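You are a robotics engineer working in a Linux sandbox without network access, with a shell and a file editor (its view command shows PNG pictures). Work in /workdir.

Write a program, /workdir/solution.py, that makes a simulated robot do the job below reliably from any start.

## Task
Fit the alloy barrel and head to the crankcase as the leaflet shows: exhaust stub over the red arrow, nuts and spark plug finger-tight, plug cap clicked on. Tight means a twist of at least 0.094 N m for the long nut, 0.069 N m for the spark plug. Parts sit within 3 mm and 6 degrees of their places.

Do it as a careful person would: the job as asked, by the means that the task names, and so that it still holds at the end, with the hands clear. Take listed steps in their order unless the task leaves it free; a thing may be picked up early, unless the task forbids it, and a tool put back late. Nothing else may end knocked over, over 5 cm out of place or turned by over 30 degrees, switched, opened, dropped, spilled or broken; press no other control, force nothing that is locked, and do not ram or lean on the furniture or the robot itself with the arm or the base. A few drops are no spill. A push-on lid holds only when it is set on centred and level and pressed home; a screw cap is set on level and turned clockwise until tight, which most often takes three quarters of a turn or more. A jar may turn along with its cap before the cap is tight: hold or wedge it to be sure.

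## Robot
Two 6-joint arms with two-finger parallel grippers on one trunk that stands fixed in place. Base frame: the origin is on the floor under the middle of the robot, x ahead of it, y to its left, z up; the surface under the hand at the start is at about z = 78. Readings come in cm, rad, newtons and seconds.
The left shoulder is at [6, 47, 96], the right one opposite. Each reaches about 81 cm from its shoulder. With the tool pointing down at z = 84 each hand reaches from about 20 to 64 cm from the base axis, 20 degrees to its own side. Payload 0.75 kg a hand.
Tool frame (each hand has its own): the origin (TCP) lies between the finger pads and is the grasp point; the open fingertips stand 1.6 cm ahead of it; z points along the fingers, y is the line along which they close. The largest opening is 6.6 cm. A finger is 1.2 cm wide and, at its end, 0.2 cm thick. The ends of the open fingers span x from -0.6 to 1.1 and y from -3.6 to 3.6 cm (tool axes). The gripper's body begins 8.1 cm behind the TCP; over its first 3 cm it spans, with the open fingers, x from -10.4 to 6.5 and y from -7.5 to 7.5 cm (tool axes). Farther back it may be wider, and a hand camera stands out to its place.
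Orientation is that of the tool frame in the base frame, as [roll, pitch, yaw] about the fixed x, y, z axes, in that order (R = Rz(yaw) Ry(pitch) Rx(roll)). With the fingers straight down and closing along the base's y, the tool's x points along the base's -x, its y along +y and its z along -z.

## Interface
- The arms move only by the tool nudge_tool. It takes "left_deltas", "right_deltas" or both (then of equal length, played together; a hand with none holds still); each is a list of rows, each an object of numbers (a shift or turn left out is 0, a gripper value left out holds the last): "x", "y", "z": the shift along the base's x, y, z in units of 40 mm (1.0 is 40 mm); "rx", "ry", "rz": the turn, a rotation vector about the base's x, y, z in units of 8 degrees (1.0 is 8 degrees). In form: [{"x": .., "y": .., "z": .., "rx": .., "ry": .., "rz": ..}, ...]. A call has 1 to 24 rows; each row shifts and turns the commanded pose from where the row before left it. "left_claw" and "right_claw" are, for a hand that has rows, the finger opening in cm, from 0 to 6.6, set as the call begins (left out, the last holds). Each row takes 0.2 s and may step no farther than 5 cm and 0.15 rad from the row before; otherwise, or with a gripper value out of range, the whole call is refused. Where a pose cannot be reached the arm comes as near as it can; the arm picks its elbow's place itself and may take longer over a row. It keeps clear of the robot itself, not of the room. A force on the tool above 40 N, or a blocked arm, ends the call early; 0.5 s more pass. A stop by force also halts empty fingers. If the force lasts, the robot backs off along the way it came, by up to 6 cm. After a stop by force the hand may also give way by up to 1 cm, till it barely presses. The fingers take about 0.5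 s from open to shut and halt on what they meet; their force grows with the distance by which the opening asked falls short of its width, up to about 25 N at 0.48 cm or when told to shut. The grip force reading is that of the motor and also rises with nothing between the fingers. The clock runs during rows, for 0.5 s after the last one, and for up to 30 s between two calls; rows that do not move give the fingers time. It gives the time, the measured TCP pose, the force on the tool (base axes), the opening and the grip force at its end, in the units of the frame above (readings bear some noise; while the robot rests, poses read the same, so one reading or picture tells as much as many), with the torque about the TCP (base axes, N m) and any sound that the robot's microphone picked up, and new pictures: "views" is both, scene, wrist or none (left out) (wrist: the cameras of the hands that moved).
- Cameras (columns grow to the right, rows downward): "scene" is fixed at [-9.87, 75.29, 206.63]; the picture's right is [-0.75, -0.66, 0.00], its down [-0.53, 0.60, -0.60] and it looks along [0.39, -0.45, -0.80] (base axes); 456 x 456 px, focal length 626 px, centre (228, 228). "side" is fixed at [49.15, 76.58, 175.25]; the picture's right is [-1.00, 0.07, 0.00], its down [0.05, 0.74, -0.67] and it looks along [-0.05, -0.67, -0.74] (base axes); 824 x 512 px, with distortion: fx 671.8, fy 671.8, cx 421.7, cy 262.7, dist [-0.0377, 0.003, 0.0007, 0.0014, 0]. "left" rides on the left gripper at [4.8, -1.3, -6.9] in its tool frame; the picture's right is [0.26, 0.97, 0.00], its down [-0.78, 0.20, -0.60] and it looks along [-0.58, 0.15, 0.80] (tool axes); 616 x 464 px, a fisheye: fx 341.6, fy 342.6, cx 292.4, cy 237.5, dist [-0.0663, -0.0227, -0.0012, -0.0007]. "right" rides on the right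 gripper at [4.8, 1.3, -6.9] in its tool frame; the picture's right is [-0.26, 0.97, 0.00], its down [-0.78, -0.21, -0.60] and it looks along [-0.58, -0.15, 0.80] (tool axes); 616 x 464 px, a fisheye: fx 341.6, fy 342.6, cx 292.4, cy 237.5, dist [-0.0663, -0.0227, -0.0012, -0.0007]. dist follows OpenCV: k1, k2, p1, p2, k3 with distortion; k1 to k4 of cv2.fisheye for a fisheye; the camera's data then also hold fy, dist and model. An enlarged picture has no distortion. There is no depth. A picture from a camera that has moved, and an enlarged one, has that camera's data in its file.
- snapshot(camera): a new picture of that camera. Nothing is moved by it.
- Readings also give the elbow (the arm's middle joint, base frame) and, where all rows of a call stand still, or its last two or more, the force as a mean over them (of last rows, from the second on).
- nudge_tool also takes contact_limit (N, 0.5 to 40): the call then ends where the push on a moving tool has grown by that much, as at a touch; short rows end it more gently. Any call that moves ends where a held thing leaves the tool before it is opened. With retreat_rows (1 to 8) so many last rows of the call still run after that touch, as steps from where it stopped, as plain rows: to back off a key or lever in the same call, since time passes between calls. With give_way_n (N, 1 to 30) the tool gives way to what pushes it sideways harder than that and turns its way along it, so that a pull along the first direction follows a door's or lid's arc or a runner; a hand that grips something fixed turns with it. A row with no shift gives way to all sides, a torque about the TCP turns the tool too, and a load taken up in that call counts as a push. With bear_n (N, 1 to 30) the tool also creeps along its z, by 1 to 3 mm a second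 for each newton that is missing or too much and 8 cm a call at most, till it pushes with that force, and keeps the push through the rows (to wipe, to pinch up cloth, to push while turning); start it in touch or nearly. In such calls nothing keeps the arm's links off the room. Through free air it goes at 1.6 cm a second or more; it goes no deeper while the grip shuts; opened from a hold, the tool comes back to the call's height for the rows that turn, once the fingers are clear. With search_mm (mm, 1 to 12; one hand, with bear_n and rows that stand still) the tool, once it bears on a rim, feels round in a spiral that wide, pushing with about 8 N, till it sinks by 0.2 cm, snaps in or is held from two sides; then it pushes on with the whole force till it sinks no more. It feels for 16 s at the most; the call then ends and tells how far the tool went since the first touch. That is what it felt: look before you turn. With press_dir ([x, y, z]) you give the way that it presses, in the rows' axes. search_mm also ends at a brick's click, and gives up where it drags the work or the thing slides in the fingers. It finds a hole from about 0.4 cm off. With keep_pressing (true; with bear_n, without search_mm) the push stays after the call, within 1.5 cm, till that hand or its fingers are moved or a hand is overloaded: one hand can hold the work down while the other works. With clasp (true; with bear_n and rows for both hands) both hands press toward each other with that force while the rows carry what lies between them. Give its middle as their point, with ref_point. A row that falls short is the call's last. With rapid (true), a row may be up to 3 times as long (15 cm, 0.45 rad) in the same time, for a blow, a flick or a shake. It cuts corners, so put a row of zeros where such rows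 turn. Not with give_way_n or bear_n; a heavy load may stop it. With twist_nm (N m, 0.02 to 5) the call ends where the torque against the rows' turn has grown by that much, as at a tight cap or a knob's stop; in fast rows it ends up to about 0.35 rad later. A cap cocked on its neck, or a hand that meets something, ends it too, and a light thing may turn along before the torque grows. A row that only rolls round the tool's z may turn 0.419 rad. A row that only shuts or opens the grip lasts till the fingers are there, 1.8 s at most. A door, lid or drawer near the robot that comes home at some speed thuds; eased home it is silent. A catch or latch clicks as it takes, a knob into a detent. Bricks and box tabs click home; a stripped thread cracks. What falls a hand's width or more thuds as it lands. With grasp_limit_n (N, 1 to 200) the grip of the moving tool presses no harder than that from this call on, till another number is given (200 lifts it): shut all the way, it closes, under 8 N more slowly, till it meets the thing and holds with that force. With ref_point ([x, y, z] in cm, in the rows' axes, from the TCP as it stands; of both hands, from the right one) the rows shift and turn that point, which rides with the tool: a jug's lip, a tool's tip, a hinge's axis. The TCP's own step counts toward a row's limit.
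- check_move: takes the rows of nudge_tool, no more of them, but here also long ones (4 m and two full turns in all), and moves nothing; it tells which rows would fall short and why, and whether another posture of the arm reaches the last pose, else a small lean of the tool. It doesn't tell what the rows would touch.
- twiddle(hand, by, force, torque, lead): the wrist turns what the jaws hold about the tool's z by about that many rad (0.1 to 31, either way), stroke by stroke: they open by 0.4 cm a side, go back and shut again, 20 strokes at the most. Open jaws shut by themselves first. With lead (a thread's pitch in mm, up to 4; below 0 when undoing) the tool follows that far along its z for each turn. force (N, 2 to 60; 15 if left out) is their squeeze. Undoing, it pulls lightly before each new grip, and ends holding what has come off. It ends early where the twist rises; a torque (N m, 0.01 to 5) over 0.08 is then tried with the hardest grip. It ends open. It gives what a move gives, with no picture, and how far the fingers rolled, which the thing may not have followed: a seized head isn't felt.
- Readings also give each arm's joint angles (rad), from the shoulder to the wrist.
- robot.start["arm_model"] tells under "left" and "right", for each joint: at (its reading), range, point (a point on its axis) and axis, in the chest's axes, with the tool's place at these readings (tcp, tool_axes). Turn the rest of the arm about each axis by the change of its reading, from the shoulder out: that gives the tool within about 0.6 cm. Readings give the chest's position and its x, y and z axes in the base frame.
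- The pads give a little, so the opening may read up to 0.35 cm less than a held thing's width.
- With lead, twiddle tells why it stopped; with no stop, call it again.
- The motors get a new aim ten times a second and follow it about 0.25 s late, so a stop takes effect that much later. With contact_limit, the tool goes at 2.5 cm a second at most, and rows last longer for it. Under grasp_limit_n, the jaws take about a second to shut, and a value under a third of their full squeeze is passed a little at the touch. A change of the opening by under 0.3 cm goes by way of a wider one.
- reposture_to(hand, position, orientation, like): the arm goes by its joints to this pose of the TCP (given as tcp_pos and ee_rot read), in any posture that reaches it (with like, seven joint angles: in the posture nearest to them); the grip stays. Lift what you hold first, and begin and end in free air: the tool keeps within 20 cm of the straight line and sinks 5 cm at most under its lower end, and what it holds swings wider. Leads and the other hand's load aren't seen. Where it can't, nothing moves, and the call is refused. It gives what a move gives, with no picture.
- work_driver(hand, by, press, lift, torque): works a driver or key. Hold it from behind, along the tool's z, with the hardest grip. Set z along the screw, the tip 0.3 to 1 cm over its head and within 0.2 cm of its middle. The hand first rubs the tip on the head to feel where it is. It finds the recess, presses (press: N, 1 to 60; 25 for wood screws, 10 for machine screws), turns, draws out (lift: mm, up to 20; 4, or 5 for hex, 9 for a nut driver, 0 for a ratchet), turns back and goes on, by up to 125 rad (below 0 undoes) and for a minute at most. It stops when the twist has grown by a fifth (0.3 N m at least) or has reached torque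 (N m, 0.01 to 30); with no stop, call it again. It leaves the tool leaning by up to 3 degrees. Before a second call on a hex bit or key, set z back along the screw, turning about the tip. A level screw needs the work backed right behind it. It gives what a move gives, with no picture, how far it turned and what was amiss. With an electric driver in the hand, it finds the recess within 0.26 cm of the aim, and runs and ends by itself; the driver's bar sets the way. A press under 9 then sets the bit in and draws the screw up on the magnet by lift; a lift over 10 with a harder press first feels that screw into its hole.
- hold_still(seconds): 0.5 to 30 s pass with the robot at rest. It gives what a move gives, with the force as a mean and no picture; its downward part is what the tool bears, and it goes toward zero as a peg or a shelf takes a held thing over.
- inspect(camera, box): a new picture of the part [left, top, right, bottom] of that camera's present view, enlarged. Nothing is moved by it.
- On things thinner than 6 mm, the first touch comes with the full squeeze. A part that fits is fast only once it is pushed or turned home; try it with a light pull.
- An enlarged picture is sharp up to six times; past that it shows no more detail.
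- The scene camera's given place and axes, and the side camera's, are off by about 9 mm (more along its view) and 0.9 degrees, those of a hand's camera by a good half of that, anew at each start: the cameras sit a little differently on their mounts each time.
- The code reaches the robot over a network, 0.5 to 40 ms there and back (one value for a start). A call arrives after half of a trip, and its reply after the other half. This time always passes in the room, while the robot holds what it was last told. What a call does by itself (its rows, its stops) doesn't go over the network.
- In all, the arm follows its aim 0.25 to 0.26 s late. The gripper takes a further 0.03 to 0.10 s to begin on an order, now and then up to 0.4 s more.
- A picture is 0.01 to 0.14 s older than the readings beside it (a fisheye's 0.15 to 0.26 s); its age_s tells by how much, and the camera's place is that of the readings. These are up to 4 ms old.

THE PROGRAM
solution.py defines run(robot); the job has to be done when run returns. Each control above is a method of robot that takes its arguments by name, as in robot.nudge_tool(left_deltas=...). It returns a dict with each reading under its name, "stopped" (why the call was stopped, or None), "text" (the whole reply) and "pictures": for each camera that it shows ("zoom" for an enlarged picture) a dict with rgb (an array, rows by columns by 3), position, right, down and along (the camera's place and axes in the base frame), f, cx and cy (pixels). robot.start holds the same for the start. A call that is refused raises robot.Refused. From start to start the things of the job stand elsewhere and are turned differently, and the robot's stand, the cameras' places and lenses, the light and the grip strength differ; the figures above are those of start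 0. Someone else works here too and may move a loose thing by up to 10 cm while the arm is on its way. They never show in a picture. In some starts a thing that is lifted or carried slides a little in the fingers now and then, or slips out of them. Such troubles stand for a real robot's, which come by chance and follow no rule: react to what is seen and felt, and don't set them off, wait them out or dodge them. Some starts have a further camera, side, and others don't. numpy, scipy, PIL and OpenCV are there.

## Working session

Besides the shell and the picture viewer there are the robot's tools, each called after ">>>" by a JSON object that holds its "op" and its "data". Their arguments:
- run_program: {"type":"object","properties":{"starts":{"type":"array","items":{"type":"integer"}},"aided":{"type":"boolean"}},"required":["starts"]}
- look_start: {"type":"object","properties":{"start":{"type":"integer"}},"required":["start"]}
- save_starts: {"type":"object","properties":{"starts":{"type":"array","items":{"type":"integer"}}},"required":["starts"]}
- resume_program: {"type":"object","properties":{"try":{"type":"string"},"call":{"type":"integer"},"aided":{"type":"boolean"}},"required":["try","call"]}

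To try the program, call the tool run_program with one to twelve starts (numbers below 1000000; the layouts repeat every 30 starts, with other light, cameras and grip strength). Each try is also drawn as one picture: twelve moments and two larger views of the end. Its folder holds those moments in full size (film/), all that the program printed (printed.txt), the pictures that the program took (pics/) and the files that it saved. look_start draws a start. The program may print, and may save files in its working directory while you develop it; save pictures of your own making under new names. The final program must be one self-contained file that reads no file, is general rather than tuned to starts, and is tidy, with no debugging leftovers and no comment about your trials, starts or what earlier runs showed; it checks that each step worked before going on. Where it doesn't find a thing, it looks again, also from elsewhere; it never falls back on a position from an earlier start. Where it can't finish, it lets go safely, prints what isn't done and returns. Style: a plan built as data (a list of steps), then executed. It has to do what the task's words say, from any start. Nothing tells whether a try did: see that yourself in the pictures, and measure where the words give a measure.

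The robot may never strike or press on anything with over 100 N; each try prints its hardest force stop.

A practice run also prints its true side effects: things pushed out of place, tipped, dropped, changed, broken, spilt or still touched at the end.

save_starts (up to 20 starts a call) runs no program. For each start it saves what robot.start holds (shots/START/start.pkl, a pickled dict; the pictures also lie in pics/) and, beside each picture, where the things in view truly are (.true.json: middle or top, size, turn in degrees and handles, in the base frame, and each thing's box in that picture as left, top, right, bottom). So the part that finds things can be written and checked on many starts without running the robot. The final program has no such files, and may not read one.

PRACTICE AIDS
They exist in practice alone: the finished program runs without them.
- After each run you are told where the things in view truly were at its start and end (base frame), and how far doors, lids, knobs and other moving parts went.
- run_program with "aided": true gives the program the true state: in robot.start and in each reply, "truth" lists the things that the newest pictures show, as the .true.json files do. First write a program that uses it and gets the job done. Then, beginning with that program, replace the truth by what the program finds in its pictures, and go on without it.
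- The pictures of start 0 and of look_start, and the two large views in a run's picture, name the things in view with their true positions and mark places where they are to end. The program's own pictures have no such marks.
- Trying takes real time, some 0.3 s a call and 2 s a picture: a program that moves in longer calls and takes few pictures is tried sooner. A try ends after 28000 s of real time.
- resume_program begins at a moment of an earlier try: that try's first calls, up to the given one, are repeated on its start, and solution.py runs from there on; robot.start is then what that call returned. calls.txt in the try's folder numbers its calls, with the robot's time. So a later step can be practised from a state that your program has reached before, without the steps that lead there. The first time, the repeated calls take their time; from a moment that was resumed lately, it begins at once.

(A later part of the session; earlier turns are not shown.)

>>> {"op": "run_program", "data": {"starts": [660,661,662,664,665,666,667,668,669,670,671,674], "aided": true}}

```text
start 660: the program ran to its end; ended at 1243 s after 827 calls; force stops 0; side effects: te head on the floor; picture: runs/058_start660/film.png
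truly, at the start (base frame, cm): crankcase middle [59.0, -11.0, 89.2], turned -90.0 degrees; base gasket middle [46.2, 6.5, 80.1], turned -84.0 degrees; alloy barrel middle [58.2, -27.4, 83.2], turned -105.0 degrees; copper head gasket middle [60.0, 6.0, 80.0], turned -98.0 degrees; cylinder head middle [42.5, -37.3, 80.7], turned -2.0 degrees; long nut middle [38.0, -14.2, 79.5], turned 158.0 degrees; long nut middle [39.1, -3.6, 78.7], turned 32.0 degrees; long nut middle [64.3, 13.9, 80.7], turned 166.0 degrees; long nut middle [68.4, -13.2, 79.5], turned 88.0 degrees; spark plug middle [55.1, 20.2, 82.4], turned 76.0 degrees; plug cap middle [45.2, 16.5, 81.7], turned -70.0 degrees; parts scale tare button middle [64.9, 59.5, 79.9], slid to -0.0 (shut 0.0, open 0.2); engine parts board middle [54.0, -11.0, 79.3], turned -90.0 degrees; parts scale middle [73.5, 65.0, 78.9], turned -90.0 degrees
truly, at the end (base frame, cm): crankcase middle [48.8, -30.7, 89.2], turned -8.0 degrees; base gasket middle [46.2, 6.4, 80.1], turned -84.0 degrees; alloy barrel middle [41.1, -59.5, 82.0], turned -107.0 degrees; copper head gasket middle [60.0, 5.9, 80.0], turned -98.0 degrees; cylinder head middle [24.3, -34.8, 1.5], turned 40.0 degrees; long nut middle [38.0, -14.2, 79.5], turned 158.0 degrees; long nut middle [39.1, -3.6, 78.7], turned 32.0 degrees; long nut middle [64.3, 13.8, 80.7], turned 166.0 degrees; long nut middle [68.4, -13.2, 79.5], turned 88.0 degrees; spark plug middle [55.1, 20.1, 82.4], turned 76.0 degrees; plug cap middle [45.2, 16.4, 81.7], turned -70.0 degrees; engine parts board middle [54.0, -11.1, 79.3], turned -90.0 degrees; engine leaflet middle [78.0, 15.4, 91.3], turned -89.0 degrees
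truly, parts that move: parts scale tare button slides from 0 (shut) to 2 (open) mm: -0 at the start, -0 to -0 on the way, -0 at the end; vice jaw slides from 0 (shut) to 80 (open) mm: 0 at the start, 0 to 0 on the way, 0 at the end; vice screw bar turns from 0 (shut) to 200 (open) degrees: 0 at the start, 0 to 0 on the way, 0 at the end
FAILED 4 again cylinder head

start 661: the program ran to its end; ended at 1242 s after 674 calls; force stops 0; side effects: brush was pushed out of place; picture: runs/058_start661/film.png
truly, at the start (base frame, cm): crankcase middle [55.9, -4.4, 89.2], turned 12.0 degrees; base gasket middle [41.2, 16.5, 80.1], turned -84.0 degrees; alloy barrel middle [55.2, -21.7, 83.2], turned 0.0 degrees; copper head gasket middle [55.0, 16.0, 80.0], turned -98.0 degrees; cylinder head middle [40.3, -30.5, 80.7], turned 53.0 degrees; long nut middle [40.4, 25.1, 80.7], turned -127.0 degrees; long nut middle [39.6, -19.5, 80.7], turned -128.0 degrees; long nut middle [33.7, 24.7, 78.6], turned -127.0 degrees; long nut middle [38.8, 5.7, 80.7], turned -169.0 degrees; spark plug middle [42.6, 33.9, 81.2], turned 73.0 degrees; plug cap middle [33.9, 33.2, 79.0], turned 50.0 degrees; engine parts board middle [49.0, -1.0, 79.3], turned -90.0 degrees
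truly, at the end (base frame, cm): crankcase middle [45.3, -23.1, 89.2], turned -28.0 degrees; base gasket middle [41.2, 16.5, 80.1], turned -84.0 degrees; alloy barrel middle [44.7, -49.9, 82.0], turned 119.0 degrees; copper head gasket middle [55.0, 15.9, 80.0], turned -98.0 degrees; cylinder head middle [90.6, -32.2, 79.5], turned -70.0 degrees; long nut middle [40.4, 25.1, 80.7], turned -127.0 degrees; long nut middle [42.6, -43.2, 79.5], turned 170.0 degrees; long nut middle [33.7, 24.7, 78.6], turned -127.0 degrees; long nut middle [38.7, 5.7, 80.7], turned -169.0 degrees; spark plug middle [42.6, 33.9, 81.2], turned 73.0 degrees; plug cap middle [33.9, 33.2, 79.0], turned 50.0 degrees; engine leaflet middle [74.0, 27.7, 91.3], turned -92.0 degrees; sooty piston middle [74.5, 55.0, 81.9], turned -50.0 degrees; vice jaw middle [32.0, -64.0, 85.0], slid to 0.0 (shut 0.0, open 8.0); parts scale tare button middle [59.9, 69.5, 79.9], slid to -0.0 (shut 0.0, open 0.2); gudgeon pin middle [74.0, 61.0, 80.5], turned -90.0 degrees
truly, parts that move: vice jaw slides from 0 (shut) to 80 (open) mm: 0 at the start, 0 to 0 on the way, 0 at the end; vice screw bar turns from 0 (shut) to 200 (open) degrees: 0 at the start, 0 to 0 on the way, 0 at the end; parts scale tare button slides from 0 (shut) to 2 (open) mm: -0 at the start, -0 to -0 on the way, -0 at the end
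FAILED 6 again cylinder head

start 662: the program ran to its end; ended at 1362 s after 1042 calls; force stops 0; side effects: none; picture: runs/058_start662/film.png
truly, at the start (base frame, cm): crankcase middle [56.3, -11.2, 89.1], turned 93.0 degrees; base gasket middle [36.2, 11.5, 80.1], turned -84.0 degrees; alloy barrel middle [56.7, -27.3, 83.2], turned 92.0 degrees; copper head gasket middle [50.0, 11.0, 80.0], turned -98.0 degrees; cylinder head middle [32.3, -22.7, 80.7], turned 158.0 degrees; long nut middle [54.5, 27.9, 79.5], turned 27.0 degrees; long nut middle [28.7, -0.5, 79.5], turned 78.0 degrees; long nut middle [50.1, 19.5, 80.7], turned 16.0 degrees; long nut middle [44.7, -8.9, 80.7], turned -1.0 degrees; spark plug middle [40.2, 27.6, 81.2], turned 57.0 degrees; plug cap middle [33.5, 27.8, 80.5], turned -50.0 degrees; engine parts board middle [44.0, -6.0, 79.3], turned -90.0 degrees
truly, at the end (base frame, cm): crankcase middle [43.9, -20.9, 89.2], turned 175.0 degrees; base gasket middle [36.2, 11.4, 80.1], turned -84.0 degrees; alloy barrel middle [43.9, -20.2, 92.8], turned 175.0 degrees; copper head gasket middle [50.0, 10.9, 80.0], turned -98.0 degrees; cylinder head middle [43.8, -21.0, 98.3], turned -5.0 degrees; long nut middle [54.5, 27.9, 79.5], turned 27.0 degrees; long nut middle [38.9, -40.0, 79.5], turned -15.0 degrees; long nut middle [50.1, 19.4, 80.7], turned 16.0 degrees; long nut middle [43.9, -20.3, 100.1], turned -146.0 degrees; spark plug middle [37.1, -34.0, 82.4], turned 164.0 degrees; plug cap middle [42.2, -20.2, 100.2], turned -144.0 degrees; engine parts board middle [44.0, -6.1, 79.3], turned -90.0 degrees
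truly, parts that move: vice jaw slides from 0 (shut) to 80 (open) mm: 0 at the start, 0 to 0 on the way, 0 at the end; parts scale tare button slides from 0 (shut) to 2 (open) mm: -0 at the start, -0 to -0 on the way, -0 at the end; vice screw bar turns from 0 (shut) to 200 (open) degrees: 0 at the start, 0 to 0 on the way, 0 at the end; top spares chest drawer slides from 0 (shut) to 315 (open) mm: 0 at the start, 0 to 0 on the way, 0 at the end
FAILED 18 again plug cap

start 664: the program ran to its end; ended at 936 s after 620 calls; force stops 0; side effects: none; picture: runs/058_start664/film.png
truly, at the start (base frame, cm): crankcase middle [56.3, 0.3, 89.2], turned 13.0 degrees; base gasket middle [41.2, 21.5, 80.1], turned -84.0 degrees; alloy barrel middle [58.2, -20.7, 83.2], turned 44.0 degrees; copper head gasket middle [55.0, 21.0, 80.0], turned -98.0 degrees; cylinder head middle [41.8, -16.0, 80.7], turned -85.0 degrees; long nut middle [56.3, 30.6, 80.7], turned 87.0 degrees; long nut middle [46.8, 35.2, 80.7], turned -37.0 degrees; long nut middle [32.4, 13.0, 79.5], turned 7.0 degrees; long nut middle [43.1, -7.4, 80.7], turned 167.0 degrees; spark plug middle [50.1, 39.2, 81.2], turned 6.0 degrees; plug cap middle [39.3, 9.9, 81.7], turned 36.0 degrees; engine parts board middle [49.0, 4.0, 79.3], turned -90.0 degrees
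truly, at the end (base frame, cm): crankcase middle [42.1, -19.2, 89.2], turned -27.0 degrees; base gasket middle [41.1, 21.4, 80.1], turned -84.0 degrees; alloy barrel middle [43.0, -45.8, 82.0], turned 13.0 degrees; copper head gasket middle [54.9, 20.9, 80.0], turned -98.0 degrees; cylinder head middle [43.3, -44.0, 87.5], turned -42.0 degrees; long nut middle [56.3, 30.5, 80.7], turned 87.0 degrees; long nut middle [46.8, 35.1, 80.7], turned -37.0 degrees; long nut middle [32.4, 13.0, 79.5], turned 7.0 degrees; long nut middle [53.0, -30.9, 79.5], turned 104.0 degrees; spark plug middle [50.1, 39.2, 81.2], turned 6.0 degrees; plug cap middle [39.2, 9.8, 81.7], turned 36.0 degrees; vice jaw middle [32.0, -59.0, 85.0], slid to 0.0 (shut 0.0, open 8.0); rag middle [70.8, -50.2, 78.3], its own corners [[59.7, -40.2, 78.3], [60.6, -60.6, 78.3], [81.1, -59.8, 78.3], [80.3, -39.4, 78.4]], 100% lying open; vice screw bar middle [24.5, -59.0, 82.6], turned to 0.0 degrees (shut 0.0, open 200.0)
truly, parts that move: vice jaw slides from 0 (shut) to 80 (open) mm: 0 at the start, 0 to 0 on the way, 0 at the end; vice screw bar turns from 0 (shut) to 200 (open) degrees: 0 at the start, 0 to 0 on the way, 0 at the end
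FAILED 4 again cylinder head

start 665: the program ran to its end; ended at 1602 s after 1184 calls; force stops 0; side effects: none; picture: runs/058_start665/film.png
truly, at the start (base frame, cm): crankcase middle [49.0, -11.0, 89.2], turned -90.0 degrees; base gasket middle [36.2, 6.5, 80.1], turned -84.0 degrees; alloy barrel middle [60.3, -30.8, 82.6], turned -125.0 degrees; copper head gasket middle [50.0, 6.0, 80.0], turned -98.0 degrees; cylinder head middle [36.1, -28.9, 80.7], turned -108.0 degrees; long nut middle [38.8, -13.0, 80.7], turned -31.0 degrees; long nut middle [30.7, 22.6, 78.6], turned 64.0 degrees; long nut middle [37.6, -40.3, 80.7], turned 109.0 degrees; long nut middle [39.6, -6.1, 80.7], turned -166.0 degrees; spark plug middle [53.6, 21.5, 81.2], turned 66.0 degrees; plug cap middle [28.0, 6.2, 80.5], turned -114.0 degrees; engine parts board middle [44.0, -11.0, 79.3], turned -90.0 degrees; engine leaflet middle [69.0, 10.0, 91.3], turned -90.0 degrees
truly, at the end (base frame, cm): crankcase middle [43.8, -20.4, 89.2], turned -25.0 degrees; base gasket middle [36.2, 6.4, 80.1], turned -84.0 degrees; alloy barrel middle [43.5, -21.0, 92.8], turned -25.0 degrees; copper head gasket middle [50.0, 5.9, 80.0], turned -98.0 degrees; cylinder head middle [43.7, -20.4, 98.3], turned 154.0 degrees; long nut middle [42.0, -45.0, 79.5], turned 150.0 degrees; long nut middle [30.7, 22.6, 78.6], turned 64.0 degrees; long nut middle [54.9, -31.0, 80.7], turned 165.0 degrees; long nut middle [55.1, -39.1, 80.7], turned 135.0 degrees; spark plug middle [48.1, -19.9, 100.3], turned -117.0 degrees; plug cap middle [28.0, 6.2, 80.5], turned -114.0 degrees; engine parts board middle [44.0, -11.1, 79.3], turned -90.0 degrees; parts scale tare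 button middle [54.9, 59.5, 79.9], slid to -0.0 (shut 0.0, open 0.2)
truly, parts that move: vice jaw slides from 0 (shut) to 80 (open) mm: 0 at the start, 0 to 0 on the way, 0 at the end; vice screw bar turns from 0 (shut) to 200 (open) degrees: 0 at the start, 0 to 0 on the way, 0 at the end; parts scale tare button slides from 0 (shut) to 2 (open) mm: -0 at the start, -0 to -0 on the way, -0 at the end
FAILED 16 again spark plug

start 666: the program ran to its end; ended at 1616 s after 1246 calls; force stops 0; side effects: none; picture: runs/058_start666/film.png
truly, at the start (base frame, cm): crankcase middle [59.1, -6.8, 89.1], turned 176.0 degrees; base gasket middle [39.7, 20.2, 80.1], turned -84.0 degrees; alloy barrel middle [58.0, -25.2, 83.2], turned -159.0 degrees; copper head gasket middle [53.5, 19.7, 80.0], turned -98.0 degrees; cylinder head middle [38.5, -16.6, 80.7], turned -49.0 degrees; long nut middle [41.3, 4.2, 80.7], turned -35.0 degrees; long nut middle [43.6, -2.8, 80.7], turned -168.0 degrees; long nut middle [33.1, -1.6, 79.5], turned -101.0 degrees; long nut middle [42.6, -6.0, 80.7], turned 47.0 degrees; spark plug middle [45.5, 33.8, 82.4], turned -44.0 degrees; plug cap middle [56.2, 32.9, 81.7], turned -62.0 degrees; engine parts board middle [47.6, 2.7, 79.3], turned -90.0 degrees
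truly, at the end (base frame, cm): crankcase middle [42.5, -21.8, 89.2], turned 111.0 degrees; base gasket middle [39.7, 20.2, 80.1], turned -84.0 degrees; alloy barrel middle [43.1, -21.5, 92.8], turned 111.0 degrees; copper head gasket middle [53.5, 19.7, 80.0], turned -98.0 degrees; cylinder head middle [42.6, -21.7, 98.3], turned 111.0 degrees; long nut middle [41.3, 4.2, 80.7], turned -36.0 degrees; long nut middle [43.5, -2.8, 80.7], turned -168.0 degrees; long nut middle [46.6, -36.3, 79.5], turned -75.0 degrees; long nut middle [42.5, -6.0, 80.7], turned 47.0 degrees; spark plug middle [42.1, -21.0, 99.9], turned 47.0 degrees; plug cap middle [56.1, 32.8, 81.7], turned -62.0 degrees; vice jaw middle [32.0, -59.0, 85.0], slid to 0.0 (shut 0.0, open 8.0); vice screw bar middle [24.5, -59.0, 82.6], turned to 0.0 degrees (shut 0.0, open 200.0); engine parts board middle [47.5, 2.7, 79.3], turned -90.0 degrees
truly, parts that move: vice jaw slides from 0 (shut) to 80 (open) mm: 0 at the start, 0 to 0 on the way, 0 at the end; vice screw bar turns from 0 (shut) to 200 (open) degrees: 0 at the start, 0 to 0 on the way, 0 at the end; parts scale tare button slides from 0 (shut) to 2 (open) mm: -0 at the start, -0 to -0 on the way, -0 at the end
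FAILED 16 again spark plug

start 667: the program ran to its end; ended at 1462 s after 1092 calls; force stops 0; side effects: none; picture: runs/058_start667/film.png
truly, at the start (base frame, cm): crankcase middle [49.0, -6.0, 89.2], turned -90.0 degrees; base gasket middle [36.2, 11.5, 80.1], turned -84.0 degrees; alloy barrel middle [60.4, -29.4, 82.5], turned 150.0 degrees; copper head gasket middle [50.0, 11.0, 80.0], turned -98.0 degrees; cylinder head middle [37.0, -21.4, 80.7], turned -97.0 degrees; long nut middle [55.7, -18.0, 80.7], turned 171.0 degrees; long nut middle [59.8, -6.7, 79.5], turned 75.0 degrees; long nut middle [29.0, -12.7, 79.5], turned -14.0 degrees; long nut middle [27.7, -6.9, 79.5], turned 121.0 degrees; spark plug middle [31.1, 24.6, 82.4], turned 77.0 degrees; plug cap middle [35.6, 20.8, 81.7], turned 38.0 degrees; engine parts board middle [44.0, -6.0, 79.3], turned -90.0 degrees; engine leaflet middle [67.6, 21.0, 91.3], turned -90.0 degrees
truly, at the end (base frame, cm): crankcase middle [45.0, -22.1, 89.2], turned -64.0 degrees; base gasket middle [36.2, 11.4, 80.1], turned -84.0 degrees; alloy barrel middle [44.4, -22.4, 92.8], turned -65.0 degrees; copper head gasket middle [50.0, 10.9, 80.0], turned -98.0 degrees; cylinder head middle [45.0, -22.1, 98.3], turned 116.0 degrees; long nut middle [55.5, -33.0, 80.7], turned -74.0 degrees; long nut middle [56.7, -39.5, 79.5], turned -116.0 degrees; long nut middle [45.9, -23.0, 99.4], turned 135.0 degrees; long nut middle [27.7, -6.9, 79.5], turned 121.0 degrees; spark plug middle [31.1, 24.5, 82.4], turned 77.0 degrees; plug cap middle [35.6, 20.7, 81.7], turned 38.0 degrees; engine parts board middle [44.0, -6.1, 79.3], turned -90.0 degrees
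truly, parts that move: vice jaw slides from 0 (shut) to 80 (open) mm: 0 at the start, 0 to 0 on the way, 0 at the end; vice screw bar turns from 0 (shut) to 200 (open) degrees: 0 at the start, 0 to 0 on the way, 0 at the end; parts scale tare button slides from 0 (shut) to 2 (open) mm: -0 at the start, -0 to -0 on the way, -0 at the end
FAILED 12 again long nut

start 668: the program ran to its end; ended at 1389 s after 974 calls; force stops 0; side effects: none; picture: runs/058_start668/film.png
truly, at the start (base frame, cm): crankcase middle [54.0, 4.0, 89.2], turned -90.0 degrees; base gasket middle [41.2, 21.5, 80.1], turned -84.0 degrees; alloy barrel middle [59.5, -23.4, 83.2], turned -22.0 degrees; copper head gasket middle [55.0, 21.0, 80.0], turned -98.0 degrees; cylinder head middle [39.0, -18.5, 80.7], turned -50.0 degrees; long nut middle [32.9, 8.9, 79.5], turned 107.0 degrees; long nut middle [44.9, 13.0, 80.7], turned -178.0 degrees; long nut middle [60.9, 13.5, 80.7], turned -87.0 degrees; long nut middle [41.4, -7.4, 80.7], turned -54.0 degrees; spark plug middle [58.0, 29.1, 82.4], turned 115.0 degrees; plug cap middle [32.9, 20.0, 80.5], turned -26.0 degrees; engine parts board middle [49.0, 4.0, 79.3], turned -90.0 degrees
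truly, at the end (base frame, cm): crankcase middle [41.6, -19.1, 89.2], turned 17.0 degrees; base gasket middle [41.2, 21.4, 80.1], turned -84.0 degrees; alloy barrel middle [41.9, -19.8, 92.8], turned 17.0 degrees; copper head gasket middle [55.0, 20.9, 80.0], turned -98.0 degrees; cylinder head middle [41.6, -19.2, 98.3], turned 17.0 degrees; long nut middle [32.9, 8.9, 79.5], turned 107.0 degrees; long nut middle [44.9, 12.9, 80.7], turned -178.0 degrees; long nut middle [60.9, 13.4, 80.7], turned -87.0 degrees; long nut middle [42.2, -17.9, 99.1], turned -73.0 degrees; spark plug middle [58.0, 29.0, 82.4], turned 115.0 degrees; plug cap middle [32.9, 20.0, 80.5], turned -26.0 degrees; vice jaw middle [32.0, -59.0, 85.0], slid to 0.0 (shut 0.0, open 8.0); vice screw bar middle [24.5, -59.0, 82.6], turned to 0.0 degrees (shut 0.0, open 200.0)
truly, parts that move: vice jaw slides from 0 (shut) to 80 (open) mm: 0 at the start, 0 to 0 on the way, 0 at the end; vice screw bar turns from 0 (shut) to 200 (open) degrees: 0 at the start, 0 to 0 on the way, 0 at the end; parts scale tare button slides from 0 (shut) to 2 (open) mm: -0 at the start, -0 to -0 on the way, -0 at the end
FAILED 12 again long nut

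start 669: the program ran to its end; ended at 2545 s after 1248 calls; force stops 0; side effects: none; picture: runs/058_start669/film.png
truly, at the start (base frame, cm): crankcase middle [52.0, 3.1, 89.2], turned 70.0 degrees; base gasket middle [41.2, 21.5, 80.1], turned -84.0 degrees; alloy barrel middle [64.6, -18.5, 82.7], turned -69.0 degrees; copper head gasket middle [55.0, 21.0, 80.0], turned -98.0 degrees; cylinder head middle [38.9, -22.9, 80.7], turned 103.0 degrees; long nut middle [36.8, 31.0, 80.7], turned 129.0 degrees; long nut middle [63.6, 5.6, 79.5], turned -34.0 degrees; long nut middle [46.1, 30.1, 80.7], turned 121.0 degrees; long nut middle [40.1, 13.3, 80.7], turned -90.0 degrees; spark plug middle [48.8, 37.3, 81.2], turned -117.0 degrees; plug cap middle [34.0, 11.8, 80.5], turned 119.0 degrees; engine parts board middle [49.0, 4.0, 79.3], turned -90.0 degrees
truly, at the end (base frame, cm): crankcase middle [52.0, 3.1, 89.2], turned 70.0 degrees; base gasket middle [41.2, 21.5, 80.1], turned -84.0 degrees; alloy barrel middle [50.0, -35.6, 83.4], turned -9.0 degrees; copper head gasket middle [55.0, 21.0, 80.0], turned -98.0 degrees; cylinder head middle [38.9, -22.9, 80.7], turned 103.0 degrees; long nut middle [36.8, 31.0, 80.7], turned 129.0 degrees; long nut middle [63.6, 5.6, 79.5], turned -34.0 degrees; long nut middle [46.1, 30.1, 80.7], turned 121.0 degrees; long nut middle [40.1, 13.3, 80.7], turned -90.0 degrees; spark plug middle [48.8, 37.3, 81.2], turned -117.0 degrees; plug cap middle [34.0, 11.8, 80.5], turned 119.0 degrees; vice jaw middle [32.0, -59.0, 85.0], slid to 0.0 (shut 0.0, open 8.0); vice screw bar middle [24.5, -59.0, 82.6], turned to 0.0 degrees (shut 0.0, open 200.0); rag middle [70.8, -50.2, 78.3],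 its own corners [[59.7, -40.2, 78.3], [60.6, -60.6, 78.3], [81.1, -59.8, 78.3], [80.3, -39.4, 78.4]], 100% lying open
truly, parts that move: vice jaw slides from 0 (shut) to 80 (open) mm: 0 at the start, 0 to 0 on the way, 0 at the end; vice screw bar turns from 0 (shut) to 200 (open) degrees: 0 at the start, 0 to 0 on the way, 0 at the end
FAILED 2 draw the crankcase within reach

start 670: the program ran to its end; ended at 2485 s after 2132 calls; force stops 0; side effects: none; picture: runs/058_start670/film.png
truly, at the start (base frame, cm): crankcase middle [54.0, -11.0, 89.2], turned -90.0 degrees; base gasket middle [41.2, 6.5, 80.1], turned -84.0 degrees; alloy barrel middle [60.4, -29.1, 83.2], turned -17.0 degrees; copper head gasket middle [55.0, 6.0, 80.0], turned -98.0 degrees; cylinder head middle [41.7, -39.4, 80.7], turned 175.0 degrees; long nut middle [32.9, -31.4, 79.5], turned 30.0 degrees; long nut middle [38.2, 23.3, 78.6], turned -33.0 degrees; long nut middle [63.5, -10.1, 79.5], turned 104.0 degrees; long nut middle [36.7, -5.4, 80.7], turned 108.0 degrees; spark plug middle [54.1, 20.0, 82.4], turned 2.0 degrees; plug cap middle [42.1, 20.4, 81.7], turned -9.0 degrees; engine parts board middle [49.0, -11.0, 79.3], turned -90.0 degrees
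truly, at the end (base frame, cm): crankcase middle [47.2, -29.2, 89.2], turned 4.0 degrees; base gasket middle [42.3, -16.2, 79.9], turned 61.0 degrees; alloy barrel middle [47.3, -29.8, 92.8], turned 4.0 degrees; copper head gasket middle [41.5, 6.3, 80.0], turned -45.0 degrees; cylinder head middle [47.1, -29.2, 98.3], turned 4.0 degrees; long nut middle [46.7, -29.0, 100.1], turned 91.0 degrees; long nut middle [38.2, 23.3, 78.6], turned -33.0 degrees; long nut middle [55.5, -21.6, 79.8], turned -120.0 degrees; long nut middle [36.7, -5.5, 80.7], turned 108.0 degrees; spark plug middle [54.1, 19.9, 82.4], turned 2.0 degrees; plug cap middle [42.1, 20.3, 81.7], turned -9.0 degrees; engine parts board middle [49.0, -11.1, 79.3], turned -90.0 degrees; engine leaflet middle [74.0, 16.5, 91.3], turned -91.0 degrees
truly, parts that move: vice jaw slides from 0 (shut) to 80 (open) mm: 0 at the start, 0 to 0 on the way, 0 at the end; vice screw bar turns from 0 (shut) to 200 (open) degrees: 0 at the start, 0 to 0 on the way, 0 at the end
FAILED 14 again long nut

start 671: the program ran to its end; ended at 1233 s after 966 calls; force stops 0; side effects: none; picture: runs/058_start671/film.png
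truly, at the start (base frame, cm): crankcase middle [48.6, -8.1, 89.2], turned -91.0 degrees; base gasket middle [35.9, 9.5, 80.1], turned -85.0 degrees; alloy barrel middle [56.7, -28.6, 83.2], turned 0.0 degrees; copper head gasket middle [49.7, 8.9, 80.0], turned -99.0 degrees; cylinder head middle [36.3, -37.3, 80.7], turned 92.0 degrees; long nut middle [31.5, 19.8, 80.7], turned -100.0 degrees; long nut middle [44.9, -27.6, 80.7], turned -177.0 degrees; long nut middle [27.4, -2.8, 79.5], turned 180.0 degrees; long nut middle [37.1, -6.6, 80.7], turned -60.0 degrees; spark plug middle [54.3, 29.5, 81.2], turned 165.0 degrees; plug cap middle [38.5, 29.3, 80.5], turned -178.0 degrees; engine parts board middle [43.6, -8.1, 79.3], turned -91.0 degrees
truly, at the end (base frame, cm): crankcase middle [45.7, -23.0, 89.2], turned -53.0 degrees; base gasket middle [35.9, 9.4, 80.1], turned -85.0 degrees; alloy barrel middle [45.2, -23.4, 92.8], turned -53.0 degrees; copper head gasket middle [49.7, 8.8, 80.0], turned -99.0 degrees; cylinder head middle [45.6, -23.0, 98.3], turned 128.0 degrees; long nut middle [31.5, 19.8, 80.7], turned -100.0 degrees; long nut middle [54.1, -42.1, 79.5], turned 164.0 degrees; long nut middle [27.4, -2.8, 79.5], turned 180.0 degrees; long nut middle [45.8, -25.1, 99.6], turned 7.0 degrees; spark plug middle [54.3, 29.5, 81.2], turned 165.0 degrees; plug cap middle [38.5, 29.3, 80.5], turned -178.0 degrees; engine parts board middle [43.6, -8.1, 79.3], turned -91.0 degrees; engine leaflet middle [68.6, 19.7, 91.3], turned -90.0 degrees; vice jaw middle [26.9, -69.0, 85.0], slid to 0.0 (shut 0.0, open 8.0)
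truly, parts that move: vice jaw slides from 0 (shut) to 80 (open) mm: 0 at the start, 0 to 0 on the way, 0 at the end; vice screw bar turns from 0 (shut) to 200 (open) degrees: 0 at the start, 0 to 0 on the way, 0 at the end; parts scale tare button slides from 0 (shut) to 2 (open) mm: -0 at the start, -0 to -0 on the way, -0 at the end
FAILED 14 again long nut

start 674: the program ran to its end; ended at 1001 s after 605 calls; force stops 0; side effects: none; picture: runs/058_start674/film.png
truly, at the start (base frame, cm): crankcase middle [61.8, -6.4, 89.2], turned -130.0 degrees; base gasket middle [41.2, 16.5, 80.1], turned -84.0 degrees; alloy barrel middle [62.7, -26.2, 83.2], turned 144.0 degrees; copper head gasket middle [55.0, 16.0, 80.0], turned -98.0 degrees; cylinder head middle [44.2, -27.7, 80.7], turned -103.0 degrees; long nut middle [37.4, 24.7, 80.7], turned 147.0 degrees; long nut middle [32.7, -5.7, 79.5], turned -141.0 degrees; long nut middle [33.4, 17.6, 79.5], turned -30.0 degrees; long nut middle [55.1, 6.2, 80.7], turned -23.0 degrees; spark plug middle [42.9, 31.7, 81.2], turned 84.0 degrees; plug cap middle [40.1, -0.5, 81.7], turned 16.0 degrees; engine parts board middle [49.0, -1.0, 79.3], turned -90.0 degrees
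truly, at the end (base frame, cm): crankcase middle [44.1, -24.2, 89.2], turned -94.0 degrees; base gasket middle [41.2, 16.4, 80.1], turned -84.0 degrees; alloy barrel middle [42.1, -50.8, 82.0], turned 0.0 degrees; copper head gasket middle [55.0, 15.9, 80.0], turned -98.0 degrees; cylinder head middle [63.7, -17.2, 12.5], turned -57.0 degrees; long nut middle [37.4, 24.6, 80.7], turned 147.0 degrees; long nut middle [48.2, -40.0, 79.5], turned 164.0 degrees; long nut middle [37.9, -5.2, 80.7], turned -91.0 degrees; long nut middle [55.0, 6.1, 80.7], turned -23.0 degrees; spark plug middle [42.9, 31.7, 81.2], turned 84.0 degrees; plug cap middle [40.0, -0.6, 81.7], turned 16.0 degrees; engine parts board middle [48.9, -1.1, 79.3], turned -90.0 degrees
truly, parts that move: vice jaw slides from 0 (shut) to 80 (open) mm: 0 at the start, 0 to 0 on the way, 0 at the end; vice screw bar turns from 0 (shut) to 200 (open) degrees: 0 at the start, 0 to 0 on the way, 0 at the end; parts scale tare button slides from 0 (shut) to 2 (open) mm: -0 at the start, -0 to -0 on the way, -0 at the end
FAILED 4 again cylinder head
```

```bash
cd /workdir; ls runs | tail -15; grep -v "^ " runs/058_start669/log.txt | head -80
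```

```text
056_start651
056_start655
057_start629
058_start660
058_start661
058_start662
058_start664
058_start665
058_start666
058_start667
058_start668
058_start669
058_start670
058_start671
058_start674
[0 0s] STEP 0 learn the errors of the arms
[8 9s]   sweep l [44.94  8.97 79.2 ] ['base gasket', 'copper head gasket']
[9 9s]    examine l base gasket m0.98 n160 True [44.24 24.57 78.98] y89.7 t6.2 | true [41.2, 21.5, 80.1] y-84.0 t0 z[80.0, 80.1]
[10 9s]    examine l copper head gasket m0.99 n191 True [57.85 22.5  79.66] y75.6 t6.2 | true [55.0, 21.0, 80.0] y-98.0 t0 z[80.0, 80.1]
[16 14s]    fingers left True [ 0.54 -0.71 -0.56] [-0.32  0.06 -0.09]
[20 22s]    refit l base gasket m0.99 n205  d [-4.15  0.74 -1.59] [2.8 3.1 0.8] [40.09 25.31 77.39] y90.1 t7.9 | true [41.2, 21.5, 80.1] y-84.0 t0 z[80.0, 80.1] 
[24 32s]    refit l copper head gasket m0.99 n191  d [-3.26 -2.82  0.02] [-4.   4.   3.9] [54.59 19.69 79.68] y79.4 t1.2 | true [55.0, 21.0, 80.0] y-98.0 t0 z[80.0, 80.1] 
[28 43s]    refit l base gasket m0.99 n205  d [0.03 0.04 0.38] [-0.1 -0.2 -0.3] [41.38 20.54 80.43] y94.3 t0.2 | true [41.2, 21.5, 80.1] y-84.0 t0 z[80.0, 80.1] 
[32 53s]    refit l copper head gasket m0.99 n191  d [-0.2  -0.03 -0.03] [ 0.2  0.1 -0.2] [55.22 19.79 80.02] y80.6 t0.2 | true [55.0, 21.0, 80.0] y-98.0 t0 z[80.0, 80.1] 
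[37 65s]    refit l base gasket m0.99 n205  d [ 0.1  -0.13  0.04] [ 0.1  0.1 -0.1] [41.83 20.4  80.09] y94.5 t0.1 | true [41.2, 21.5, 80.1] y-84.0 t0 z[80.0, 80.1] 
[42 78s]    refit l copper head gasket m0.99 n191  d [ 0.07 -0.01  0.23] [ 0.1 -0.  -0.3] [55.47 19.71 80.28] y80.5 t0.1 | true [55.0, 21.0, 80.0] y-98.0 t0 z[80.0, 80.1] 
[46 89s]    refit l base gasket m0.99 n205  d [-0.   -0.11  0.01] [0.  0.1 0.1] [41.61 20.25 80.06] y94.6 t0.1 | true [41.2, 21.5, 80.1] y-84.0 t0 z[80.0, 80.1] 
[49 94s]    refit l copper head gasket m0.99 n191  d [ 0.19  0.01 -0.01] [ 0.3 -0.1 -0. ] [55.6  19.72 80.04] y80.6 t0.3 | true [55.0, 21.0, 80.0] y-98.0 t0 z[80.0, 80.1] 
[52 98s]    refit l base gasket m0.99 n205  d [-0.06  0.02  0.05] [ 0.1  0.1 -0. ] [41.57 20.45 80.09] y94.9 t0.1 | true [41.2, 21.5, 80.1] y-84.0 t0 z[80.0, 80.1] 
[55 104s]    refit l copper head gasket m0.99 n191  d [-0.04 -0.08 -0.04] [ 0.1 -0.   0.2] [55.41 19.61 80.02] y81.0 t0.1 | true [55.0, 21.0, 80.0] y-98.0 t0 z[80.0, 80.1] 
[59 112s]   sweep r [ 44.99 -18.67  79.2 ] ['crankcase']
[60 112s]    examine r crankcase m0.98 n238 False [52.13  5.08 91.99] y70.3 t3.7 | true [52.0, 3.1, 89.2] y70.0 t0 z[79.2, 99.3]
[63 115s]    examine r crankcase m0.92 n633 True [51.57  5.19 90.87] y70.4 t3.2 | true [52.0, 3.1, 89.2] y70.0 t0 z[79.2, 99.3]
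[69 119s]    fingers right True [ 0.33 -0.24 -0.29] [-0.15  0.34  0.03]
[72 125s]    refit r crankcase m0.92 n601  d [ 0.48 -1.31  0.21] [-0.2 -0.2 -0.6] [52.05  3.88 91.08] y69.8 t3.0 | true [52.0, 3.1, 89.2] y70.0 t0 z[79.2, 99.3] 
[75 129s]    refit r crankcase m0.90 n626  d [-0.76  0.37  0.58] [1.3 0.1 1.9] [50.67  2.94 89.74] y72.6 t1.3 | true [52.0, 3.1, 89.2] y70.0 t0 z[79.2, 99.3] 
[78 133s]    refit r crankcase m0.90 n586  d [0.07 0.07 0.03] [ 0.1  0.1 -0. ] [52.16  2.01 89.19] y69.5 t0.2 | true [52.0, 3.1, 89.2] y70.0 t0 z[79.2, 99.3] 
[82 144s]    refit r crankcase m0.94 n636  d [-0.12 -0.09 -0.1 ] [-0.4  0.1 -0.1] [51.98  1.96 89.06] y69.5 t0.4 | true [52.0, 3.1, 89.2] y70.0 t0 z[79.2, 99.3] 
[86 148s]    refit r crankcase m0.89 n602  d [ 0.06 -0.07 -0.04] [-0.1  0.   0.2] [52.02  2.19 89.12] y69.8 t0.1 | true [52.0, 3.1, 89.2] y70.0 t0 z[79.2, 99.3] 
[89 154s]    refit r base gasket m0.99 n205  d [0.02 0.32 0.15] [ 0.1 -0.1  0.6] [41.57 20.75 80.19] y95.5 t0.1 | true [41.2, 21.5, 80.1] y-84.0 t0 z[80.0, 80.1] 
[93 164s]    refit r crankcase m0.91 n638  d [-0.05  0.    0.04] [0.2 0.1 0.1] [52.12  2.07 89.19] y69.5 t0.3 | true [52.0, 3.1, 89.2] y70.0 t0 z[79.2, 99.3] 
[96 168s]    refit r base gasket m0.99 n205  d [-0.1  -0.04 -0.01] [-0.   0.1 -0. ] [41.71 20.65 80.04] y95.3 t0.1 | true [41.2, 21.5, 80.1] y-84.0 t0 z[80.0, 80.1] 
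[99 170s]    refit r crankcase m0.85 n570  d [ 0.03  0.   -0.07] [-0.2  0.1 -0.1] [52.26  2.08 89.08] y69.2 t0.3 | true [52.0, 3.1, 89.2] y70.0 t0 z[79.2, 99.3] 
[103 182s]    refit r base gasket m0.99 n205  d [-0.02 -0.02  0.09] [0.1 0.1 0.1] [41.74 20.66 80.15] y95.3 t0.2 | true [41.2, 21.5, 80.1] y-84.0 t0 z[80.0, 80.1] 
[110 193s]    BOARD [49.18  3.04] -0.9 []
[110 193s] STEP 1 find the parts
[114 197s]   sweep r [ 43.19 -35.48  79.2 ] ['alloy barrel', 'cylinder head', 'long nut', 'long nut', 'long nut', 'long nut', 'spark plug', 'plug cap']
[116 197s]    examine r cylinder head m0.95 n482 True [ 38.65 -23.68  80.63] y102.4 t0.6 | true [38.9, -22.9, 80.7] y103.0 t0 z[79.2, 82.2]
[117 197s]    examine r spark plug m0.48 n108 False [ 70.57 -19.91  79.37] y26.9 t103.0 | true [48.8, 37.3, 81.2] y-117.0 t0 z[78.0, 84.4]
[118 197s]    examine r spark plug m0.59 n61 False [ 70.23 -17.71  79.37] y-5.2 t78.1 | true [48.8, 37.3, 81.2] y-117.0 t0 z[78.0, 84.4]
[121 206s]   sweep r [ 55.07 -52.1   79.2 ] ['alloy barrel', 'long nut', 'long nut', 'long nut', 'long nut', 'spark plug', 'plug cap']
[124 212s]   sweep r [ 54.2  -16.25  79.2 ] ['alloy barrel', 'long nut', 'long nut', 'long nut', 'long nut', 'spark plug', 'plug cap']
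[125 212s]    examine r alloy barrel m0.79 n356 True [ 65.   -19.54  82.47] y-70.4 t17.3 | true [64.6, -18.5, 82.7] y-69.0 t17 z[76.5, 88.9]
[126 212s]    examine r spark plug m0.32 n92 False [ 66.19 -14.98  78.78] y6.7 t94.9 | true [48.8, 37.3, 81.2] y-117.0 t0 z[78.0, 84.4]
[127 212s]    examine r spark plug m0.27 n76 False [ 66.08 -12.42  78.77] y168.6 t95.6 | true [48.8, 37.3, 81.2] y-117.0 t0 z[78.0, 84.4]
[128 212s]    examine r spark plug m0.45 n121 False [ 65.44 -18.83  79.96] y-168.3 t95.1 | true [48.8, 37.3, 81.2] y-117.0 t0 z[78.0, 84.4]
[129 212s]    examine r spark plug m0.31 n74 False [60.05 10.5  83.25] y-105.6 t39.4 | true [48.8, 37.3, 81.2] y-117.0 t0 z[78.0, 84.4]
[130 212s]    examine r plug cap m0.20 n46 False [57.76  0.37 81.27] y161.3 t89.9 | true [34.0, 11.8, 80.5] y119.0 t0 z[78.0, 83.0]
[131 212s]    examine r long nut m0.93 n148 True [63.71  4.19 79.46] y-4.0 t0.6 | true [63.6, 5.6, 79.5] y-34.0 t0 z[78.0, 81.0]
[134 222s]    examine r alloy barrel m0.78 n346 True [ 64.97 -19.57  82.45] y-70.5 t17.3 | true [64.6, -18.5, 82.7] y-69.0 t17 z[76.5, 88.9]
[137 229s]    examine r spark plug m-0.30 n0 False [ 66.63 -20.44  78.77] y-2.9 t95.0 | true [48.8, 37.3, 81.2] y-117.0 t0 z[78.0, 84.4]
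[141 235s]   sweep l [39.36  8.43 79.2 ] ['long nut', 'long nut', 'long nut', 'spark plug', 'plug cap']
[142 235s]    examine l spark plug m0.28 n79 False [60.4  13.7  81.46] y-41.1 t54.1 | true [48.8, 37.3, 81.2] y-117.0 t0 z[78.0, 84.4]
[143 235s]    examine l plug cap m0.89 n166 True [34.39 11.05 80.53] y0.0 t0.1 | true [34.0, 11.8, 80.5] y119.0 t0 z[78.0, 83.0]
[144 235s]    examine l long nut m0.73 n131 True [40.51 12.48 80.68] y0.2 t0.3 | true [40.1, 13.3, 80.7] y-90.0 t0 z[79.2, 82.2]
[148 240s]   sweep r [ 30.73 -26.79  79.2 ] ['long nut', 'long nut', 'spark plug']
[151 244s]   sweep r [ 62.66 -34.42  79.2 ] ['long nut', 'long nut', 'spark plug']
[155 249s]   sweep l [50.09 10.88 79.2 ] ['long nut', 'long nut', 'spark plug']
[156 249s]    examine l spark plug m0.38 n102 False [63.28 28.87 80.41] y-175.7 t106.6 | true [48.8, 37.3, 81.2] y-117.0 t0 z[78.0, 84.4]
[157 249s]    examine l spark plug m0.28 n68 False [63.2  20.35 80.29] y-37.0 t56.7 | true [48.8, 37.3, 81.2] y-117.0 t0 z[78.0, 84.4]
[158 249s]    examine l spark plug m0.19 n59 False [63.19 12.55 79.96] y-9.2 t95.8 | true [48.8, 37.3, 81.2] y-117.0 t0 z[78.0, 84.4]
[159 249s]    examine l spark plug m0.06 n32 False [31.2  -4.52 78.77] y-6.1 t94.9 | true [48.8, 37.3, 81.2] y-117.0 t0 z[78.0, 84.4]
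[160 249s]    examine l long nut m0.70 n72 True [46.64 29.23 80.69] y-29.3 t0.2 | true [46.1, 30.1, 80.7] y121.0 t0 z[79.2, 82.2]
[164 257s]   sweep r [42.25 -1.89 79.2 ] ['long nut', 'spark plug']
[165 257s]    examine r long nut m0.29 n46 False [53.27 29.39 79.85] y-122.9 t89.4 | true [46.1, 30.1, 80.7] y121.0 t0 z[79.2, 82.2]
[169 260s]   sweep r [47.29  8.42 79.2 ] ['long nut', 'spark plug']
[170 260s]    examine r spark plug m0.73 n191 True [49.42 36.4  81.13] y31.9 t2.2 | true [48.8, 37.3, 81.2] y-117.0 t0 z[78.0, 84.4]
[171 260s]    examine r long nut m0.43 n58 False [53.76 29.97 79.84] y70.4 t89.8 | true [46.1, 30.1, 80.7] y121.0 t0 z[79.2, 82.2]
[172 260s]    examine r long nut m0.22 n47 False [45.08 28.44 80.69] y67.4 t0.4 | true [46.1, 30.1, 80.7] y121.0 t0 z[79.2, 82.2]
[176 267s]   sweep l [41.32 34.69 79.2 ] ['long nut']
[177 267s]    examine l long nut m0.81 n143 True [37.5  30.16 80.71] y37.5 t0.1 | true [36.8, 31.0, 80.7] y129.0 t0 z[79.2, 82.2]
[177 267s] STEP 2 draw the crankcase within reach
[177 267s]  PICK right alloy barrel [ 64.97 -19.57  82.45] y-70.5 t17.3 lean 21 use 1 cost 3.2
[182 275s]    refit r alloy barrel m0.85 n338  d [ 0.09  0.03 -0.11] [-0.2 -0.   0.2] [ 65.06 -19.54  82.34] y-70.2 t17.3 | true [64.6, -18.5, 82.7] y-69.0 t17 z[76.5, 88.9] 
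[184 277s]    settle True 1 [0.01 0.03 0.07] [-0.1 -0.1 -0. ]
[192 285s]    sink left 0.16 moved [ 0.16 -0.01 -2.74] [ 0.4 -0.5 -0.8] F [-5.9 -3.1  1.4]
[193 287s]    picked w 3.72 of 3.95 under 0.0 open 5.35
[196 289s]    grip r alloy barrel m0.77 n251  d [-1.21 -0.42  1.01] [  5.9 -30.   -4.8] [ 66.44 -20.12  86.89] y-70.4 t14.3 | true [66.0, -19.1, 86.9] y-70.0 t15 z[80.9, 92.9] w3.6
[197 294s]   nudge_tool {} stopped in row 9 (right hand): the held thing left the tool; the commanded pose is now the measured one
[197 294s] !! Setback in 'draw the crankcase within reach': the right arm was stopped in row 9 (right hand): the held thing left the tool; the commanded pose is now the measured one
[197 294s]  RECOVER
[204 302s]    refit r crankcase m0.94 n437  d [0.04 0.05 0.02] [-0.2  0.  -0. ] [52.29  2.14 89.16] y69.3 t0.3 | true [52.0, 3.1, 89.2] y70.0 t0 z[79.2, 99.3] 
[207 307s]    examine r alloy barrel m0.31 n132 False [ 48.13 -25.87  83.1 ] y89.4 t26.7 | true [50.0, -35.6, 83.4] y-9.0 t90 z[76.6, 90.1]
[207 307s]    examine r alloy barrel m0.31 n132 False [ 48.13 -25.87  83.1 ] y89.4 t26.7 | true [50.0, -35.6, 83.4] y-9.0 t90 z[76.6, 90.1]
[210 317s]   sweep r [ 42.29 -28.24  79.2 ] ['alloy barrel']
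```

```bash
cd /workdir; cp -r src keep/src_058; wc -l src/*; cat exp/r5.py
```

```text
   231 src/a_geom.py
   335 src/b_arm.py
   163 src/c_fit.py
   151 src/d_shapes.py
   143 src/e_kinds.py
    74 src/f_calibrate.py
   234 src/g_scene.py
   205 src/h_recognise.py
   360 src/i_sight.py
   433 src/j_hands.py
   306 src/k_job.py
  2635 total
ATTEMPTS=6
@patch(Hands,'pick')
def _(old,s,arm,thing,pinch):
    try: return old(s,arm,thing,pinch)
    finally: log('   picked w',arm.opening,'of',pinch.width,'under',pinch.under,'open',pinch.opening)
_p2=print
class GiveUp(BaseException): pass
def print(*a,**k):
    if a and str(a[0]).startswith('Setback'):
        log('!!',*a);e=__import__('sys').exc_info()[1]
        if not isinstance(e,(Setback,P.Refused)): log('BUG',traceback.format_exc());_print('BUG')
        if 'nowhere' in a[0] and LAST['step']>2: raise GiveUp
    else: _p2(*a,**k)
def get(job,seat):
    job.hands.fetch(job.part_for(seat),lambda grip,pinch:pinch.use==TO_MOUNT)
def drop(job,seat):
    get(job,seat);arm,s=job.right,job.scene;th=arm.held;K=th.kind;e=s.engine.middle()
    for _ in range(4000):
        if K.weight:
            p=np.r_[RNG.uniform(38,54),RNG.uniform(-55,-25),RNG.uniform(87,94) if K is HEAD else RNG.uniform(86,89)]
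            lean=RNG.uniform(*((1.1,1.9) if K is HEAD else (1.,1.5)));a=RNG.uniform(0,6.3)
            T=turn(lean*np.array([np.cos(a),np.sin(a),0]))@turn(EZ*RNG.uniform(0,6.3))@shift(-K.middle)
        else: p=np.r_[e[:2]+RNG.uniform(-2.8,2.8,2),102.5+K.height/2];T=turn(EZ*RNG.uniform(0,6.3))@shift(-K.middle)
        q=arm.solve(shift(p)@T@inv(arm.grip))
        if q is not None and arm.burden(q)<13.5 and s.clearance(arm,q,load=arm.load())>1: break
    s.go(arm,q);log(' DROP',K.name,pp(K,arm.tool()@arm.grip),'engine',e[:2])
    arm.stay(3,claw=arm.opening+1.6)
    if K.weight: arm.follow([arm.q+[0,-.12,0,0,.12,0]] if (w:=arm.line(arm.tool(),arm.tool()@shift(0,0,-5),.05)) is None else w,20.)
    arm.stay(3,claw=0)
def again(job,seat):
    job.recover();get(job,seat)
def down(job): job.hands.free_hands()
B,Hd,N,Pl,C=PLAN[4][2],PLAN[6][2],PLAN[7][2],PLAN[19][2],PLAN[21][2]
def rounds(*seats): return [x for z in seats for x in (('drop',drop,z),('again '+z.kind.name,again,z))]
MINE=PLAN[:3]+rounds(Hd,Hd)+rounds(B)+PLAN[4:5]+PLAN[6:7]+rounds(N,N,Pl,C)
def run(robot):
    global RNG
    RNG=np.random.default_rng(int(robot.start['right_tcp_pos'][0]*1000));barrel=RNG.random()<.5
    job,step=begin(robot)
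    try:
        for i in range(step,len(MINE) if robot.start['t']==0 else step+1):
            if i in (7,8) and not barrel and robot.start['t']==0: continue
            LAST['step']=i;ck();log('STEP',i,MINE[i][0])
            try: ok=job.attempt(*MINE[i])
            except GiveUp: ok=False
            if not ok:
                _print('FAILED',i,MINE[i][0]);log('FAILED',i);break
            if time.time()-T0>1900: _print('TIME',i);break
    except Exception: log(traceback.format_exc());_print(traceback.format_exc()[-600:])
    end()
```

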